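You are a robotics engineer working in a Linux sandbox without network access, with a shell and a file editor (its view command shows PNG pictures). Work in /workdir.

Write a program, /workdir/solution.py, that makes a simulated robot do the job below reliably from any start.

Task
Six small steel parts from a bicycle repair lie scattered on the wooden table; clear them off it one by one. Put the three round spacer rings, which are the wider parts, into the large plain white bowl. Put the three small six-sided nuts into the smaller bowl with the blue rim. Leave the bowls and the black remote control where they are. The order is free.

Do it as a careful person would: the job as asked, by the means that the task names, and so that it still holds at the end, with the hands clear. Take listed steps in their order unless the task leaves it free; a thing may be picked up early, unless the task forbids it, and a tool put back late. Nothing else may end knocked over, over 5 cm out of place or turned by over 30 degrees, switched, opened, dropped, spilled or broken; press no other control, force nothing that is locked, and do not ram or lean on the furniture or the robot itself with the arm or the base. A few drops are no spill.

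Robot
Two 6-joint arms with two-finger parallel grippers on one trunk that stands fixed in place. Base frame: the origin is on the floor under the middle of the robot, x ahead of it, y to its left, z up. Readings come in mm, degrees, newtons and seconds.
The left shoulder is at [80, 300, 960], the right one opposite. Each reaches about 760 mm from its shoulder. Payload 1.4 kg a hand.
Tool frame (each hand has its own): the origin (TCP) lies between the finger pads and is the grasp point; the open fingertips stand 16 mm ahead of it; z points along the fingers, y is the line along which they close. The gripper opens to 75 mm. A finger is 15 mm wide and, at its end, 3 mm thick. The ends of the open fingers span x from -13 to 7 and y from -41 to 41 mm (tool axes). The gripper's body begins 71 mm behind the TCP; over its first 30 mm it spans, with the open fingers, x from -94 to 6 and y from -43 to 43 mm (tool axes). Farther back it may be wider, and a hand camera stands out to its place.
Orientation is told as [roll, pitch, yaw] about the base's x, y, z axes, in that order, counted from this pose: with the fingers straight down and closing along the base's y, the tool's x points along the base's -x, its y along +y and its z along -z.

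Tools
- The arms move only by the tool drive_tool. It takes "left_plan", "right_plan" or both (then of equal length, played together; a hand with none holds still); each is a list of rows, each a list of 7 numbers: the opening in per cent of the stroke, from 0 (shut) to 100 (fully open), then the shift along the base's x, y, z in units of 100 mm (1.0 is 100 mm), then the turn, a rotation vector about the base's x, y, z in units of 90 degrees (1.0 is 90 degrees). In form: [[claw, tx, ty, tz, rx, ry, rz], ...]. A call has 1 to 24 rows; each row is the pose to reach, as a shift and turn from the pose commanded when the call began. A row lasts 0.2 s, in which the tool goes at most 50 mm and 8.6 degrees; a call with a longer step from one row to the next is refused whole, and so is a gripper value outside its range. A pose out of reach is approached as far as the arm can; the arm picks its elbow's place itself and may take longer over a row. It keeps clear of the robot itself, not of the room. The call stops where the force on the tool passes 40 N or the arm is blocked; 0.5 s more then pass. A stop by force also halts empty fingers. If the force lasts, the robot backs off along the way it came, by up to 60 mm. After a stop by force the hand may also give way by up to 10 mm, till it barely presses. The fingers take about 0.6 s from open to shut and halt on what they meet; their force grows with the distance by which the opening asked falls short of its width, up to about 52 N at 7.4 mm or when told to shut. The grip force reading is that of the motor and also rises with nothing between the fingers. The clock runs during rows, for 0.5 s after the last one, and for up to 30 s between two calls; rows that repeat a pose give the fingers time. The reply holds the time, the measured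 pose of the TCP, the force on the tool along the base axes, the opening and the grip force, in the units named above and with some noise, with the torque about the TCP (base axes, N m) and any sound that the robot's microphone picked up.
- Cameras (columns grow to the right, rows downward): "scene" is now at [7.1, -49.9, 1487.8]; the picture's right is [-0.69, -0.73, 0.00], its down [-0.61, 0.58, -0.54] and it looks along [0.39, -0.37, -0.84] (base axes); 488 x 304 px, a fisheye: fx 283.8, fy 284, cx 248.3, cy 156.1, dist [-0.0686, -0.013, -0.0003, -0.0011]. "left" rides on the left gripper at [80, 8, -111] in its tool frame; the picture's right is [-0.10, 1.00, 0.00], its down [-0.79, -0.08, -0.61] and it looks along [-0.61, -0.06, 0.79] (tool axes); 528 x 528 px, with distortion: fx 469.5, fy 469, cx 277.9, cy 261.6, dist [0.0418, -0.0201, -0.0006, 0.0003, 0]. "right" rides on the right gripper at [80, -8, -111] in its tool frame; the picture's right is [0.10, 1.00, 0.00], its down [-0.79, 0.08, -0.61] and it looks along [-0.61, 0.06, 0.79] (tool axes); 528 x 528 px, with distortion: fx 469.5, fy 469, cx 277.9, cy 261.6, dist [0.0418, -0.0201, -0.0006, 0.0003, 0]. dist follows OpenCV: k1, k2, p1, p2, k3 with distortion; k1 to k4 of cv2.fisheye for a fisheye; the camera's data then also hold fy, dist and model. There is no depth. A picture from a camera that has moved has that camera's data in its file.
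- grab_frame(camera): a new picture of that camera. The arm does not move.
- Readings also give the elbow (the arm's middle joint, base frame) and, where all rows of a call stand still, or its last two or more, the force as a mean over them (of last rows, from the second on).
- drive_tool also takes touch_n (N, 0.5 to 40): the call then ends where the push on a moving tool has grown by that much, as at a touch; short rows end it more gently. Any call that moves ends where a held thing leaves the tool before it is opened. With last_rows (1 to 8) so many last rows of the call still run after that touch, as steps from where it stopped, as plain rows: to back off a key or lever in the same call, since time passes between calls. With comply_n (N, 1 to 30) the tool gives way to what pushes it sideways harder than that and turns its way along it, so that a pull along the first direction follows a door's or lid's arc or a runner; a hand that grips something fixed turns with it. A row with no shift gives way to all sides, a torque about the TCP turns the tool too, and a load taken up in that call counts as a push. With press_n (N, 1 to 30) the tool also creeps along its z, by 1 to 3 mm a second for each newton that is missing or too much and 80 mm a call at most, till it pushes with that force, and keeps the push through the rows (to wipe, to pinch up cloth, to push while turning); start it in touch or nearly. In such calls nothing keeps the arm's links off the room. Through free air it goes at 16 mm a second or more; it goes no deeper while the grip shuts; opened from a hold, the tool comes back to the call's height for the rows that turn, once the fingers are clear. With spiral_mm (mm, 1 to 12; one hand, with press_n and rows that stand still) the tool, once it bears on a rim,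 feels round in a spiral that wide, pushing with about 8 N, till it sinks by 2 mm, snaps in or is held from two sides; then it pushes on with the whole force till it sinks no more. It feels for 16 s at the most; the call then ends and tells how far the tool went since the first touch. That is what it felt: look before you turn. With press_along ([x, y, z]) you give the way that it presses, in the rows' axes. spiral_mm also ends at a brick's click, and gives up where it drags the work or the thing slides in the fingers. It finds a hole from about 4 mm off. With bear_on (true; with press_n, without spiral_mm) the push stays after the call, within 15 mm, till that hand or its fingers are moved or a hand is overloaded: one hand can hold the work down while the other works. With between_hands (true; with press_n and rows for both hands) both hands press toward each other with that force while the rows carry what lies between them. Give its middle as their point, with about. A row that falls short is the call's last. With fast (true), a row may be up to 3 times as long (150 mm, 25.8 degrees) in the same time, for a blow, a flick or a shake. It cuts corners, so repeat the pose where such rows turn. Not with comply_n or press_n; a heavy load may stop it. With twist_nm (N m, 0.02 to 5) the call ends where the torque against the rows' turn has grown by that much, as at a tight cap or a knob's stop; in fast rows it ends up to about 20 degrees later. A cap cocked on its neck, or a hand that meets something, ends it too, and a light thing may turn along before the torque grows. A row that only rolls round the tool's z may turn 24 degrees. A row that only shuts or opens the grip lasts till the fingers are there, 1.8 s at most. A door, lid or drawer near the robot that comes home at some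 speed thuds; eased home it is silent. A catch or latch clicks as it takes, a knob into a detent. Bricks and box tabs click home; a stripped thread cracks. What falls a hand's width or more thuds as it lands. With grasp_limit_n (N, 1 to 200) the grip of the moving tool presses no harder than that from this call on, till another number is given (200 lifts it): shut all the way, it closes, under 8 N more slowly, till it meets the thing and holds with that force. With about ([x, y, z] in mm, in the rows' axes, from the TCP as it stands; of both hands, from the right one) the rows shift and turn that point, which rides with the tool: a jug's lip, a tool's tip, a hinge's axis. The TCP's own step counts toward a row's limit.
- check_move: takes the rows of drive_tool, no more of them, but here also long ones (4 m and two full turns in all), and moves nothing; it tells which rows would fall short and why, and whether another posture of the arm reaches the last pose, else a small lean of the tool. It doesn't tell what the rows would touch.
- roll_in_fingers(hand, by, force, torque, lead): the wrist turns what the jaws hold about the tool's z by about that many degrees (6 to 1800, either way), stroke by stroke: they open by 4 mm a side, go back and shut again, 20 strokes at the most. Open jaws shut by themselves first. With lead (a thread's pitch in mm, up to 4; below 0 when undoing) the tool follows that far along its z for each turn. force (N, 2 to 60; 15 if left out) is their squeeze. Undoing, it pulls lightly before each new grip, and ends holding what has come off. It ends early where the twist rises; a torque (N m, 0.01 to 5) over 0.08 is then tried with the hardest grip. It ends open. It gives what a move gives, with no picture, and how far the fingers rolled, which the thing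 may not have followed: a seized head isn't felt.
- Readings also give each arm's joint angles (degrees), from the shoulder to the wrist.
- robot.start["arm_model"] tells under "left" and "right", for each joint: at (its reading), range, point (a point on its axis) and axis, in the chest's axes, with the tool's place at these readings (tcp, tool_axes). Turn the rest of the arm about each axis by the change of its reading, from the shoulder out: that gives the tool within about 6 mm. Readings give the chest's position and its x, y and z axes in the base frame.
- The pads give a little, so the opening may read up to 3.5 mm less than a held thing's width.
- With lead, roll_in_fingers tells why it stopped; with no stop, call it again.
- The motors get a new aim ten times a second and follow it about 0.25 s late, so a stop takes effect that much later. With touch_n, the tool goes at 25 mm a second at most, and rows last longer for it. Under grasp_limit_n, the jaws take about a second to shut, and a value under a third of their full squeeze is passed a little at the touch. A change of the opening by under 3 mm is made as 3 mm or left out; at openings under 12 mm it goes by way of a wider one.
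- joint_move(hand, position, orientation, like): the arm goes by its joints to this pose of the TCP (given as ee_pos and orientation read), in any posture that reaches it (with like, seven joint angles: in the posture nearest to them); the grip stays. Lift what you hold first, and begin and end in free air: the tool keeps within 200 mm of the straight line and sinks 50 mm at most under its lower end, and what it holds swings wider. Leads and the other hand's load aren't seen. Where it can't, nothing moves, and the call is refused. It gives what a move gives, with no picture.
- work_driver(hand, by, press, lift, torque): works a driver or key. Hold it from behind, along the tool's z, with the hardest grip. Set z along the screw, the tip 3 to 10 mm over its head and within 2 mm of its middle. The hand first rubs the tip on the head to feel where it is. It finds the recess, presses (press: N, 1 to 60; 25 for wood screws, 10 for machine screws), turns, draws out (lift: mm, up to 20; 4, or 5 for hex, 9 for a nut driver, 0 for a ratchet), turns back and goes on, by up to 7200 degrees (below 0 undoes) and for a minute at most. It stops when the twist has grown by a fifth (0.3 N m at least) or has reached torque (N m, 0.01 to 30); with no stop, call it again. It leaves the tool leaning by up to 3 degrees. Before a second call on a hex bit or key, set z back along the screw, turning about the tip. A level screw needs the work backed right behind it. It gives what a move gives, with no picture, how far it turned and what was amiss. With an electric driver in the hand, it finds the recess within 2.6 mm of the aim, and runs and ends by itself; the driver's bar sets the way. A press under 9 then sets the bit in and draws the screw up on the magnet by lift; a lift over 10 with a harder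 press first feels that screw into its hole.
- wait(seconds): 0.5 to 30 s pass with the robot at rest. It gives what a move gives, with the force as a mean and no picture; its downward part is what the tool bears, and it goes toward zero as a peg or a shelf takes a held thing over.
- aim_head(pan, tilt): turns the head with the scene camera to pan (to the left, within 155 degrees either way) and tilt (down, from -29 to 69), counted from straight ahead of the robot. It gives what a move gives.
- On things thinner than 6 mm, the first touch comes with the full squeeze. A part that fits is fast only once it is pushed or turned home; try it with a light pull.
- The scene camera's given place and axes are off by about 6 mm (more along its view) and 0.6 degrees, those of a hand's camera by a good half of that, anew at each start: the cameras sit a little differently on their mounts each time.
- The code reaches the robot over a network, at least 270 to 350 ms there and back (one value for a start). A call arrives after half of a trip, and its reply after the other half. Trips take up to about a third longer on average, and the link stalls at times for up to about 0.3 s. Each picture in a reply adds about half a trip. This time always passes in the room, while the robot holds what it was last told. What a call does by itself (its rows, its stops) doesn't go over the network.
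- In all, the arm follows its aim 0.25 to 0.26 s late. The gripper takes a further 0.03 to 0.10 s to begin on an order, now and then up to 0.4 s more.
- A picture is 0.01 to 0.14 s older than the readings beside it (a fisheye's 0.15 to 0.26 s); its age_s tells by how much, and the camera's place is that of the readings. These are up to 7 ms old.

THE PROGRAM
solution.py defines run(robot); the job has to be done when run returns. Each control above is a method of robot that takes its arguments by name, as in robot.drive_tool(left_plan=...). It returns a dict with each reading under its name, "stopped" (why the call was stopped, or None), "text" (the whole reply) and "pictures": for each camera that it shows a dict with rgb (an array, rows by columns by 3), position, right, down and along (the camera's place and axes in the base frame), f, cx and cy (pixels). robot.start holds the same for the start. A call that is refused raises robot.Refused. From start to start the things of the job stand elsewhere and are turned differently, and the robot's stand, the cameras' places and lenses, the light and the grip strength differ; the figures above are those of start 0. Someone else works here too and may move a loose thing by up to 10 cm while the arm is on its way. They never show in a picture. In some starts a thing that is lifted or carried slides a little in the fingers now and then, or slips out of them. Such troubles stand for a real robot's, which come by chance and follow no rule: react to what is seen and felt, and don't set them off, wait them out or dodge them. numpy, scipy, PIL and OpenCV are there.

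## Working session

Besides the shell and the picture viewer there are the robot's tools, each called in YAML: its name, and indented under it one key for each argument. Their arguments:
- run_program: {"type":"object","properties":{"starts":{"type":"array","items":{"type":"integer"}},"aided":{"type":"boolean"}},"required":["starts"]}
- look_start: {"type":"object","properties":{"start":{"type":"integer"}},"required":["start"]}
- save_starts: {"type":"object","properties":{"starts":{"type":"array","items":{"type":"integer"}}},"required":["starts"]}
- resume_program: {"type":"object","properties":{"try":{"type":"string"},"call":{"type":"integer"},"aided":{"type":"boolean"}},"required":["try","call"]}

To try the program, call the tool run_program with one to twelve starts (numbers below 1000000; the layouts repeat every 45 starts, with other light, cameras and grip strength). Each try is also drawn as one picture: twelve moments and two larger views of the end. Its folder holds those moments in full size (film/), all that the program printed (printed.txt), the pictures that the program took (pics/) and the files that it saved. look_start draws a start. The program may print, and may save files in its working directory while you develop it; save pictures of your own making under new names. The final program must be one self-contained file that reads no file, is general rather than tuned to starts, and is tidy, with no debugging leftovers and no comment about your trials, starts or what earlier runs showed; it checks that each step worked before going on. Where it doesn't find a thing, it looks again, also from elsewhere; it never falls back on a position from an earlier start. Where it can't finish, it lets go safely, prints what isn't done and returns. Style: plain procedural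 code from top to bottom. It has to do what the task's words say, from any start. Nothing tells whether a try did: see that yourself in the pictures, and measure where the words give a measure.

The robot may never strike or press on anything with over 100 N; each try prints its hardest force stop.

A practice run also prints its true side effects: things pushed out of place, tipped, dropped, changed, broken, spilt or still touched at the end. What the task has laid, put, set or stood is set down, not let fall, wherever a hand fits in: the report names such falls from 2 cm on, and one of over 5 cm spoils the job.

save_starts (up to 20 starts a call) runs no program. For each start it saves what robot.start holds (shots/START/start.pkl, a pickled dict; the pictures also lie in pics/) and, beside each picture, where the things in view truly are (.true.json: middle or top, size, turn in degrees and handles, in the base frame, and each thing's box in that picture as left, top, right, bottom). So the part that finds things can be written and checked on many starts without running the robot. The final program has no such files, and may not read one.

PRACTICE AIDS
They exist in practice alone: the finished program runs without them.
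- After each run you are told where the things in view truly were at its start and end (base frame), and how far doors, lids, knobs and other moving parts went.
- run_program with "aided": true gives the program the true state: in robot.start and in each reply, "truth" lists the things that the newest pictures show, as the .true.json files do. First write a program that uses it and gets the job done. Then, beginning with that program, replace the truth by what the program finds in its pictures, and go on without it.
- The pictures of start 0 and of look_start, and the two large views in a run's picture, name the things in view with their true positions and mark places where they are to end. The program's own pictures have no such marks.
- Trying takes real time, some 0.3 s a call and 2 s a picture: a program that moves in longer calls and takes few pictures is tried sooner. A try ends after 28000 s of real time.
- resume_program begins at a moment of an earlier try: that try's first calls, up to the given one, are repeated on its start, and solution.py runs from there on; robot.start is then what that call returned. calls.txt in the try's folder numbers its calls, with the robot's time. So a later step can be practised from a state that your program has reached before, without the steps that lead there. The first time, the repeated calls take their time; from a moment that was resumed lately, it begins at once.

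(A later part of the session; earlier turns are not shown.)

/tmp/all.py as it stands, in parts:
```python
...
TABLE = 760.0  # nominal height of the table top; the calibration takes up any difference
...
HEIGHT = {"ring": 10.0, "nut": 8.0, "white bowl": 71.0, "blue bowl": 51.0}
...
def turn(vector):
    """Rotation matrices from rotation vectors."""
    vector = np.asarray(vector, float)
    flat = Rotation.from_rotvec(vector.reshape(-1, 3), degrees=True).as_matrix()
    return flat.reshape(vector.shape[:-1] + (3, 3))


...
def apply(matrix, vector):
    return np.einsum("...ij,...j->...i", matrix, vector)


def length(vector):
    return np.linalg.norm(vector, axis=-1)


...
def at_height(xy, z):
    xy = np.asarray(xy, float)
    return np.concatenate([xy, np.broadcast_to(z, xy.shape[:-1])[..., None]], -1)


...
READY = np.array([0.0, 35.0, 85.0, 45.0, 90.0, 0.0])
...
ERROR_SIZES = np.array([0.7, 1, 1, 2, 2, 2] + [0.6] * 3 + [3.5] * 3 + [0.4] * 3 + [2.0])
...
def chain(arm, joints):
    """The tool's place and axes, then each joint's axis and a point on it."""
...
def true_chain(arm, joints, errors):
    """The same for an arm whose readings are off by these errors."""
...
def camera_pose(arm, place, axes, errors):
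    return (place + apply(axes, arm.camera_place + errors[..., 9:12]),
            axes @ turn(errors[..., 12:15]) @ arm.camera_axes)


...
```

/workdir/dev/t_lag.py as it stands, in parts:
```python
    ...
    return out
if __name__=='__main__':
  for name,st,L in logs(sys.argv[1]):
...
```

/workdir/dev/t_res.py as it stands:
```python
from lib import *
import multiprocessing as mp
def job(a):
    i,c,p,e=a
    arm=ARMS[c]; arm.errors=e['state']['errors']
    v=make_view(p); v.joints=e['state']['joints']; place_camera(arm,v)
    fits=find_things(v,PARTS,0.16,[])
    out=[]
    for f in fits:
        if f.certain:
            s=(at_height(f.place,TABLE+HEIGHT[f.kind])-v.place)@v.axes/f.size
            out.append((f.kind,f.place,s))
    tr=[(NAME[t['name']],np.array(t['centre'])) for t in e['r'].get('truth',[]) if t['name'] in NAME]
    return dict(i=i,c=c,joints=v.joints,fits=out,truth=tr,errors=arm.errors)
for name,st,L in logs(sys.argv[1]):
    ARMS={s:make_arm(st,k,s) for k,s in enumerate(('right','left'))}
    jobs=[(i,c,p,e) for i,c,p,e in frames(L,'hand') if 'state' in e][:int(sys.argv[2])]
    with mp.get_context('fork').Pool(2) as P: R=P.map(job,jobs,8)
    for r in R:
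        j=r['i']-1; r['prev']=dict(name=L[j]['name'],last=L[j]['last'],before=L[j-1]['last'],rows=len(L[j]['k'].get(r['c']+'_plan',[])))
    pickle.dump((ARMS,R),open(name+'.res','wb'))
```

View /workdir/view/show.png

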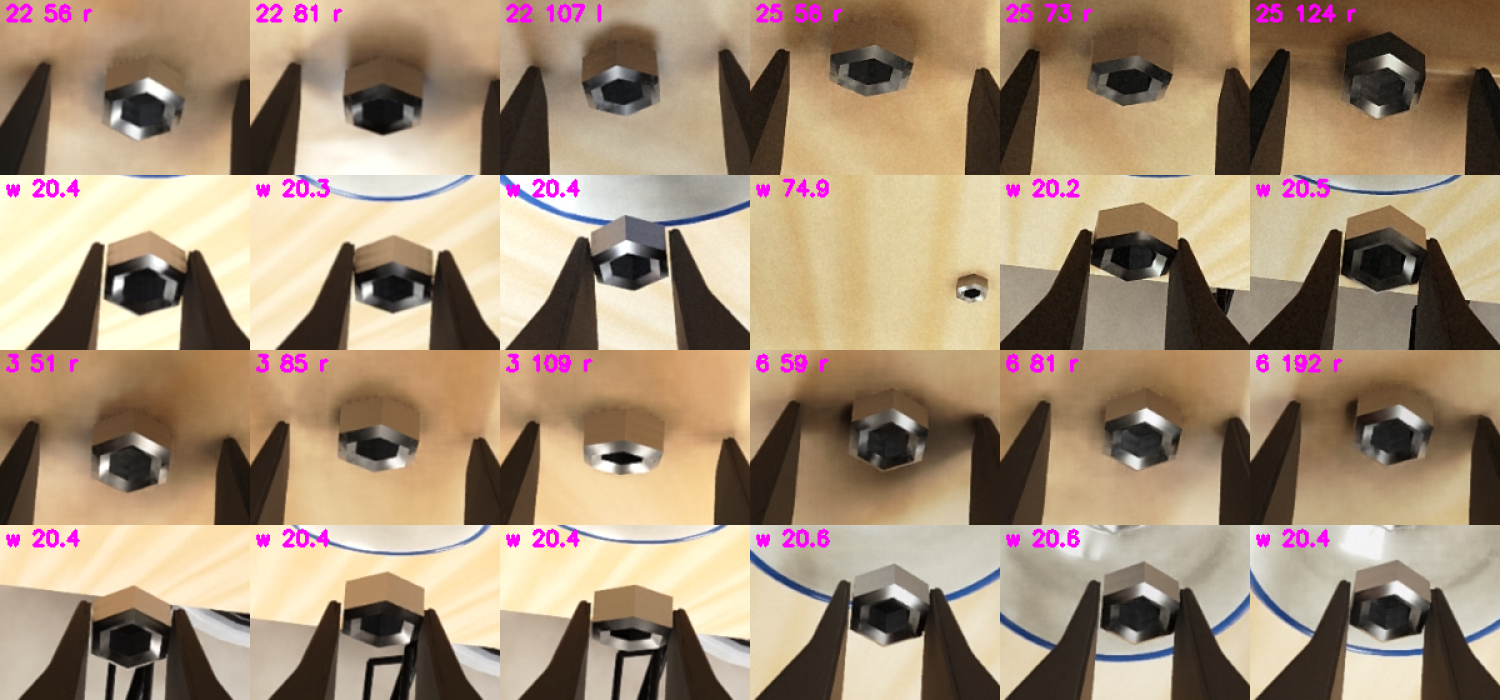

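```bash
cd /workdir/dev; export OMP_NUM_THREADS=1 OPENBLAS_NUM_THREADS=1; python3 t_res.py "012*" 500; for s in 25 3 6 22; do echo == $s; python3 t_res2.py 012_start$s 0.9 30 | cut -c1-150; done
```

```text
== 25
right 22 err [ 0.2  0.3 -0.5  1.   1.1  3.   0.5  0.   0.1 -5.8 -0.2 -4.8 -0.5  0.3  0.1  0.5]
median abs [1.3 0.6] /10; pct>1deg 0.0
left 21 err [-0.2 -0.1 -0.8  0.1 -1.5  1.7  0.4 -0.4 -0.1  9.7  3.7 -1.5  0.  -1.3 -0.1  0.2]
median abs [2.2 0.9] /10; pct>1deg 0.09523809523809523
167 wait 0 ang [1.7 0.1] dep -0.01 dist 153 J [10.4 73.6 33.  38.5 92.  -1.7] drift [ 0.  -0.2  0.4 -0.2  0.1] moved [ 0.   0.  -0.1  0.1  0. ] tilt 3
171 wait 0 ang [1.8 0. ] dep -0.00 dist 146 J [10.6 76.1 33.3 36.8 92.1 -1.7] drift [-0.  -0.2  0.4 -0.3  0. ] moved [0.1 0.  0.1 0.  0. ] tilt 34
== 3
right 31 err [ 0.4  1.8 -1.8  2.   0.9 -0.9 -0.1  0.3  0.6 -1.4 -0.1 -6.3 -0.3  0.9 -0.  -1. ]
median abs [1.7 1.6] /10; pct>1deg 0.0967741935483871
69 wait 0 ang [-0.3 -1.9] dep -0.01 dist 158 J [ 9.7 78.9 21.4 59.9 92.6 10.7] drift [-0.   0.3 -0.6  0.3  0.1] moved [ 0.   0.2  2.1  0.6 -0.1] tilt 
104 wait 0 ang [ 1.3 -0.1] dep 0.05 dist 157 J [-4.8 73.8 34.5 35.2 95.1 10.2] drift [-0.   0.3 -0.4  0.1  0. ] moved [ 0.  -0.1  0.1  0.   0. ] tilt 
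109 wait 0 ang [1.6 0.3] dep 0.04 dist 149 J [-4.8 75.3 34.3 33.1 95.1 10.1] drift [-0.   0.4 -0.7  0.3  0. ] moved [-0.1  0.  -0.2  0.1 -0.1] tilt 37
left 22 err [ -1.9   1.4  -5.7   5.8   0.2   0.6   1.5  -0.1   0.1   3.2 -12.3  -1.6  -0.4   0.    0.1   0.2]
median abs [3.4 2.1] /10; pct>1deg 0.09090909090909091
191 wait 0 ang [-0.7  0.9] dep -0.00 dist 154 J [33.9 72.4 32.9 57.4 88.4 -0.3] drift [-0.   0.1 -0.2  0.1 -0.1] moved [-0.1  0.   1.4 -0.1  0. ] tilt
197 wait 0 ang [-0.7  1.5] dep -0.01 dist 148 J [33.8 70.9 36.7 53.6 88.2 -0.1] drift [ 0.1  0.  -0.2  0.2 -0. ] moved [-0.1  0.   0.   0.   0. ] tilt
215 wait 0 ang [-0.9  0.8] dep -0.00 dist 190 J [21.5 69.1 29.4 64.3 87.1 -5.2] drift [ 0.   0.1 -0.2  0.1 -0. ] moved [0.  1.1 1.4 1.  0. ] tilt 17
218 wait 0 ang [-1.5  1.6] dep 0.01 dist 154 J [21.4 68.8 40.6 53.2 87.  -5.2] drift [ 0.   0.  -0.   0.  -0.1] moved [ 0.  -0.8  0.1 -0.3  0. ] tilt 
== 6
right 31 err [ -0.1   0.3   0.1  -0.6   0.   -0.5   0.1  -0.3   0.1   3.8  -1.7 -11.7  -0.3  -0.5   0.   -0. ]
median abs [1.3 0.9] /10; pct>1deg 0.0
left 20 err [ -1.2   0.1  -0.8  -1.   -2.   -2.6   0.2  -0.8  -0.   14.1 -11.9  -3.4  -0.8  -1.4   0.2   1.1]
median abs [2.  1.9] /10; pct>1deg 0.1
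17 wait 0 ang [-0.   1.2] dep -0.01 dist 336 J [ 40.2  21.3  81.3  77.2  89.7 -29.5] drift [-0.   0.2 -0.2  0.2 -0. ] moved [ 0.1  0.2 -0.2  0.   0. ]
145 wait 0 ang [ 0.1 -1.8] dep -0.02 dist 197 J [14.1 72.1 23.2 77.  90.6  2.6] drift [-0.  -0.   0.1  0.  -0.1] moved [ 0.   0.3 -0.2 -0.5  0. ] tilt
== 22
right 19 err [ 0.   0.1  0.  -1.3 -1.9  2.1  0.8 -0.2 -0.   3.7 -4.2 -1.8 -0.4 -1.   0.2  0.8]
median abs [0.9 0.7] /10; pct>1deg 0.0
left 30 err [ -0.1   0.7  -0.1  -0.4  -0.2  -1.7   0.2   0.5   0.1   1.1   2.2 -17.2   0.3   0.2   0.   -0.7]
median abs [2.7 1.5] /10; pct>1deg 0.16666666666666666
100 wait 0 ang [ 1.4 -0.3] dep 0.01 dist 188 J [40.9 65.2 39.9 54.3 89.2  1.1] drift [-0.  -0.3  0.4 -0.3 -0. ] moved [ 0.1 -0.2  0.  -0.1  0. ] tilt 
103 wait 0 ang [ 2.  -0.3] dep 0.02 dist 166 J [41.3 65.5 45.6 47.  89.8  1.8] drift [-0.1 -0.1  0.2 -0.1 -0. ] moved [ 0.   0.   0.   0.  -0.1] tilt 
107 wait 0 ang [ 2.1 -0.3] dep 0.03 dist 158 J [41.6 65.6 49.  43.3 89.8  2. ] drift [-0.1 -0.2  0.3 -0.3 -0.1] moved [0. 0. 0. 0. 0.] tilt 22
124 wait 0 ang [1.  0.1] dep 0.00 dist 201 J [29.4 30.6 97.8 39.5 90.2  1.8] drift [-0.1 -0.1  0.   0.  -0. ] moved [ 0.   0.   0.1  0.  -0.1] tilt 12
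127 wait 0 ang [1.3 0.1] dep 0.01 dist 168 J [ 29.7  35.  100.9  32.   90.2   1.8] drift [-0.1  0.   0.  -0.  -0.1] moved [0. 0. 0. 0. 0.] tilt 12
131 wait 0 ang [ 1.3 -0. ] dep 0.01 dist 154 J [ 30.   37.1 102.7  28.2  90.3   2. ] drift [-0.  -0.1  0.1 -0.1 -0.1] moved [0. 0. 0. 0. 0.] tilt 12
```

```bash
cd /workdir/dev; export OMP_NUM_THREADS=1 OPENBLAS_NUM_THREADS=1; cat > t_res3.py <<'E'
from lib import *
np.set_printoptions(precision=1,suppress=True,linewidth=220)
def data(name,side):
    ARMS,R=pickle.load(open(name+'.res','rb')); D=[]
    for r in R:
        if r['c']!=side: continue
        for kind,place,s in r['fits']:
            T=[(length(place-t[:2]),t) for k,t in r['truth'] if k==kind and t[2]<767]
            if not T: continue
            d,t=min(T,key=lambda a:a[0])
            if d<40: D.append((r,kind,s,at_height(t[:2],TABLE+HEIGHT[kind])))
    return ARMS[side],D
def fit(arm,D,extra=None,sizes=()):
    J=np.array([d[0]['joints'] for d in D]); S=np.array([d[2] for d in D]); P=np.array([d[3] for d in D])
    sz=np.r_[ERROR_SIZES,sizes]
    def res(x,raw=False):
        e=x[:16]; 
        if extra: place,axes=extra(arm,J,e,x[16:],D)
        else: place,axes=true_chain(arm,J,e)[:2]
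        c,a=camera_pose(arm,place,axes,e)
        q=apply(a.swapaxes(1,2),P-c)
        mm=(q[:,:2]/q[:,2:]-S[:,:2]/S[:,2:])*q[:,2:]
        dep=np.log(length(q)/length(S))
        if raw: return mm,dep,length(q)
        return np.r_[(mm/(0.5+0.0015*length(q)[:,None])).ravel(),dep/0.04,x/sz]
    x=least_squares(res,0*sz,x_scale=sz); return x.x,res(x.x,True),2*x.cost
def base(arm,J,e,x,D):
    p,a=true_chain(arm,J,e)[:2]; R=turn(x[:3]); o=arm.point[0]
    return (p-o)@R.T+o+x[3:6],R@a
def sag5(arm,J,e,x,D):
    p,a,ax,pt=chain(arm,J); com=p-a[...,2]*100-a[...,0]*30
    tq=(np.cross(com[:,None]-pt,[0,0,-1.])*ax).sum(-1)
    J=J.copy(); J[:,3]+=x[0]*tq[:,3]/100; J[:,4]+=x[1]*np.tanh(tq[:,4]/5); J[:,5]+=x[2]*np.tanh(tq[:,5]/5); J[:,4]+=x[3]*tq[:,4]/30
    return true_chain(arm,J,e)[:2]
def gain(arm,J,e,x,D):
    return true_chain(arm,J+(J-READY)*x[:6]/60,e)[:2]
if __name__=='__main__':
  for n in sys.argv[1:]:
    for side in ('right','left'):
        arm,D=data(n,side)
        if len(D)<6: continue
        x,(mm,dep,dist),c=fit(arm,D); print(n,side,len(D),'cost %.0f'%c,'rms',mm.std(0),'max',np.abs(mm).max(0),x)
        for f,s in ((base,[1,1,1,4,4,4]),(sag5,[1,1,1,1]),(gain,[1]*6)):
            x,(mm,dep,dist),c=fit(arm,D,f,s); print('     ',f.__name__,'cost %.0f'%c,'rms',mm.std(0),x[16:])
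E
python3 t_res3.py 012_start25 012_start3 012_start6 012_start22
```

```text
012_start25 right 22 cost 61 rms [1.1 0.4] max [1.9 0.9] [ 0.4  0.4 -0.6  1.   1.3  3.2  0.5  0.1  0.1 -6.2 -1.5 -4.5 -0.7  0.4  0.2  0.7]
      base cost 37 rms [0.9 0.4] [ 0.1 -0.8  0.   4.6 -0.7  1.8]
      sag5 cost 50 rms [1.  0.4] [ 0.5  0.7  0.3 -1. ]
      gain cost 35 rms [0.8 0.3] [-0.8 -0.4 -0.7 -0.6 -0.2 -0.4]
012_start25 left 21 cost 141 rms [1.8 0.7] max [3.3 1.6] [-0.3 -0.2 -1.   0.3 -1.6  1.7  0.7 -0.7 -0.3  7.9  4.  -0.7  0.2 -1.  -0.2 -0.1]
      base cost 49 rms [0.7 0.4] [  0.4   0.3   0.6 -10.5   2.8   1.6]
      sag5 cost 136 rms [1.8 0.6] [-0.8  0.2 -0.  -0.9]
      gain cost 58 rms [0.9 0.6] [ 1.1  0.9 -0.2  0.2  0.6  0.4]
012_start3 right 31 cost 246 rms [1.9 1.4] max [4.5 4.6] [ 0.6  2.6 -2.4  2.3  1.4 -0.8 -0.6  0.4  1.   0.  -0.6 -6.6 -0.3  0.6 -0.  -1.6]
      base cost 147 rms [0.7 1.4] [-0.4 -0.4  0.1  8.2  4.1 -2.3]
      sag5 cost 216 rms [1.8 1.2] [ 1.5  0.4 -0.  -0.3]
      gain cost 138 rms [0.7 1.4] [-1.1  0.1 -0.1 -0.9 -1.1 -0.2]
012_start3 left 22 cost 301 rms [1.8 1.8] max [3.5 3.4] [ -1.8   1.5  -5.2   5.8   0.    1.2   1.8  -0.6   0.3  -0.4 -11.4  -4.2  -0.9   0.2   0.3   0.7]
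      base cost 197 rms [0.9 1.7] [-0.3 -2.4  0.8  2.3 -6.3 -0.1]
      sag5 cost 285 rms [1.8 1.7] [ 1.3 -0.9 -0.6 -0.3]
      gain cost 165 rms [0.7 1.8] [-1.5 -0.1 -2.  -1.6  0.4  0.3]
012_start6 right 31 cost 64 rms [0.8 0.6] max [1.9 1.4] [ 0.   0.2  0.2 -0.6  0.2 -0.4  0.2 -0.2  0.2  3.5 -2.6 -9.7 -0.4 -0.5  0.1  0.5]
      base cost 51 rms [0.7 0.4] [-0.  -0.2  0.1 -1.3 -2.4  0.7]
      sag5 cost 61 rms [0.8 0.6] [ 0.6  0.1 -0.1 -0.3]
      gain cost 53 rms [0.8 0.5] [ 0.2  0.3 -0.2 -1.1 -0.4  0.6]
012_start6 left 20 cost 203 rms [1.4 1.9] max [3.  5.5] [-0.9  1.  -1.  -0.8 -2.4 -2.3  0.1 -1.4 -0.2 10.2 -7.8 -2.7 -0.8 -1.2  0.3  1.6]
      base cost 113 rms [0.6 1.5] [  0.7  -0.3  -0.  -12.9   1.1  -0.3]
      sag5 cost 201 rms [1.4 1.9] [-0.5  0.1 -0.3  0.3]
      gain cost 122 rms [0.8 1.5] [ 1.6  2.1  0.4 -1.  -0.1  0.1]
012_start22 right 19 cost 33 rms [0.7 0.4] max [1.2 1. ] [-0.  -0.   0.2 -1.6 -1.9  2.   1.  -0.3 -0.1  3.2 -4.1 -2.3 -0.4 -0.8  0.2  1.2]
      base cost 22 rms [0.6 0.2] [-0.1 -0.4 -0.3 -4.4 -2.1  1.3]
      sag5 cost 32 rms [0.7 0.4] [-0.3  0.   0.  -0.2]
      gain cost 22 rms [0.6 0.3] [ 0.3  1.  -0.  -0.4  0.1 -0.2]
012_start22 left 30 cost 228 rms [1.8 0.9] max [3.4 1.9] [ -0.3   0.5  -0.4  -0.1  -0.4  -1.9   0.2   0.8   0.4   0.6   4.4 -13.1   0.8   0.2  -0.   -0.5]
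      base cost 65 rms [0.9 0.5] [ 0.1 -0.8  0.3  4.1 -0.2  0.7]
      sag5 cost 215 rms [1.8 0.9] [ 0.7  0.6  1.1 -1.6]
      gain cost 81 rms [0.9 0.7] [-0.7 -0.1 -0.1 -1.2 -0.8 -0.3]
```

```bash
cd /workdir/dev; export OMP_NUM_THREADS=1 OPENBLAS_NUM_THREADS=1; cat > t_res4.py <<'E'
from t_res3 import *
def model(arm,J,x):
    # x: 6 zero,3 sag,3 cam shift,3 cam turn,1 z, 2 base shift, 6 gain, 2 base tilt
    p,a=true_chain(arm,J+(J-READY)*x[18:24]/60,x[:16])[:2]
    R=turn(np.r_[x[24:26],0]); o=arm.point[0]
    return (p-o)@R.T+o+np.r_[x[16:18],0],R@a
def evid(arm,D,sz,noise=(0.5,0.0015)):
    J=np.array([d[0]['joints'] for d in D]); S=np.array([d[2] for d in D]); P=np.array([d[3] for d in D])
    sg=noise[0]+noise[1]*length(S)
    def res(u):
        x=u*sz; c,a=camera_pose(arm,*model(arm,J,x),x[:16]); q=apply(a.swapaxes(1,2),P-c)
        mm=(q[:,:2]/q[:,2:]-S[:,:2]/S[:,2:])*q[:,2:]
        return np.r_[(mm/sg[:,None]).ravel(),np.log(length(q)/length(S))/0.04,u]
    r=least_squares(res,0*sz)
    return 2*r.cost+np.linalg.slogdet(r.jac.T@r.jac)[1]+4*np.log(sg).sum(), r.x*sz
sets=[]
for n in sys.argv[1:]:
    for side in ('right','left'):
        arm,D=data(n[:-4],side); D=[d for d in D if d[0]['joints'][2]>28]
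        if len(D)>8: sets.append((arm,D))
def S(zero=(0.7,1,1,2,2,2),sag=(.6,)*3,cam=3.5,camr=.4,z=2,base=0,gain=(0,)*6,tilt=0): return np.r_[zero,sag,[cam]*3,[camr]*3,z,base,base,gain,tilt,tilt].astype(float)
for name,sz in dict(now=S(),base=S(base=5),gain1=S(gain=(1,0,0,0,0,0)),gains=S(gain=(1,)*6),base_gain1=S(base=5,gain=(1,0,0,0,0,0)),base_gains=S(base=5,gain=(1,)*6),base_tilt=S(base=5,tilt=.6),
   base_gains_nosag=S(base=5,gain=(1,)*6,sag=(0,0,0)),gains_nosag=S(gain=(1,)*6,sag=(0,0,0)),gains_tilt=S(gain=(1,)*6,tilt=.6),gains_half=S(gain=(1,.6,.6,.6,.6,.6)),gains_z=S(gain=(1,)*6,z=0.5)).items():
    E=[evid(a,D,sz) for a,D in sets]; print('%-18s'%name,'%.0f'%sum(e[0] for e in E),np.array([e[0] for e in E]).round(0))
    if name=='base_gains':
        X=np.array([e[1] for e in E]); print('rms',np.sqrt((X**2).mean(0)),'\nmean',X.mean(0))
E
python3 t_res4.py 012*.res
```

```text
now                1221 [ 57. 265.  91. 145. 198. 188. 101. 175.]
base               730 [ 56. 116.  74.  77.  97. 102.  96. 113.]
gain1              810 [ 59. 135.  74.  97. 119.  97. 101. 129.]
gains              798 [ 60. 134.  78.  93. 115.  91. 101. 126.]
base_gain1         723 [ 57. 118.  74.  79.  97.  87.  98. 115.]
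base_gains         731 [ 61. 115.  77.  83. 103.  76.  99. 118.]
rms [0.5 0.3 0.6 2.1 1.4 1.8 0.2 0.3 0.1 1.8 1.5 3.6 0.2 0.2 0.1 0.5 6.6 3.1 0.4 0.4 0.6 0.9 0.4 0.3 0.  0. ] 
mean [-0.2  0.1 -0.5  0.7 -0.5  0.4  0.1 -0.1  0.1  1.1 -0.6 -2.9 -0.1 -0.1  0.   0.1  0.8 -1.  -0.1  0.2 -0.4 -0.8 -0.2 -0.1  0.   0. ]
base_tilt          726 [ 56. 116.  74.  77.  96.  97.  98. 111.]
base_gains_nosag   733 [ 60. 115.  76.  83. 103.  76.  99. 121.]
gains_nosag        809 [ 60. 135.  78.  93. 117.  94. 101. 131.]
gains_tilt         779 [ 61. 117.  80.  94. 116.  86. 100. 126.]
gains_half         793 [ 59. 133.  76.  92. 113.  94. 101. 126.]
gains_z            798 [ 60. 134.  78.  93. 115.  91. 101. 126.]
```

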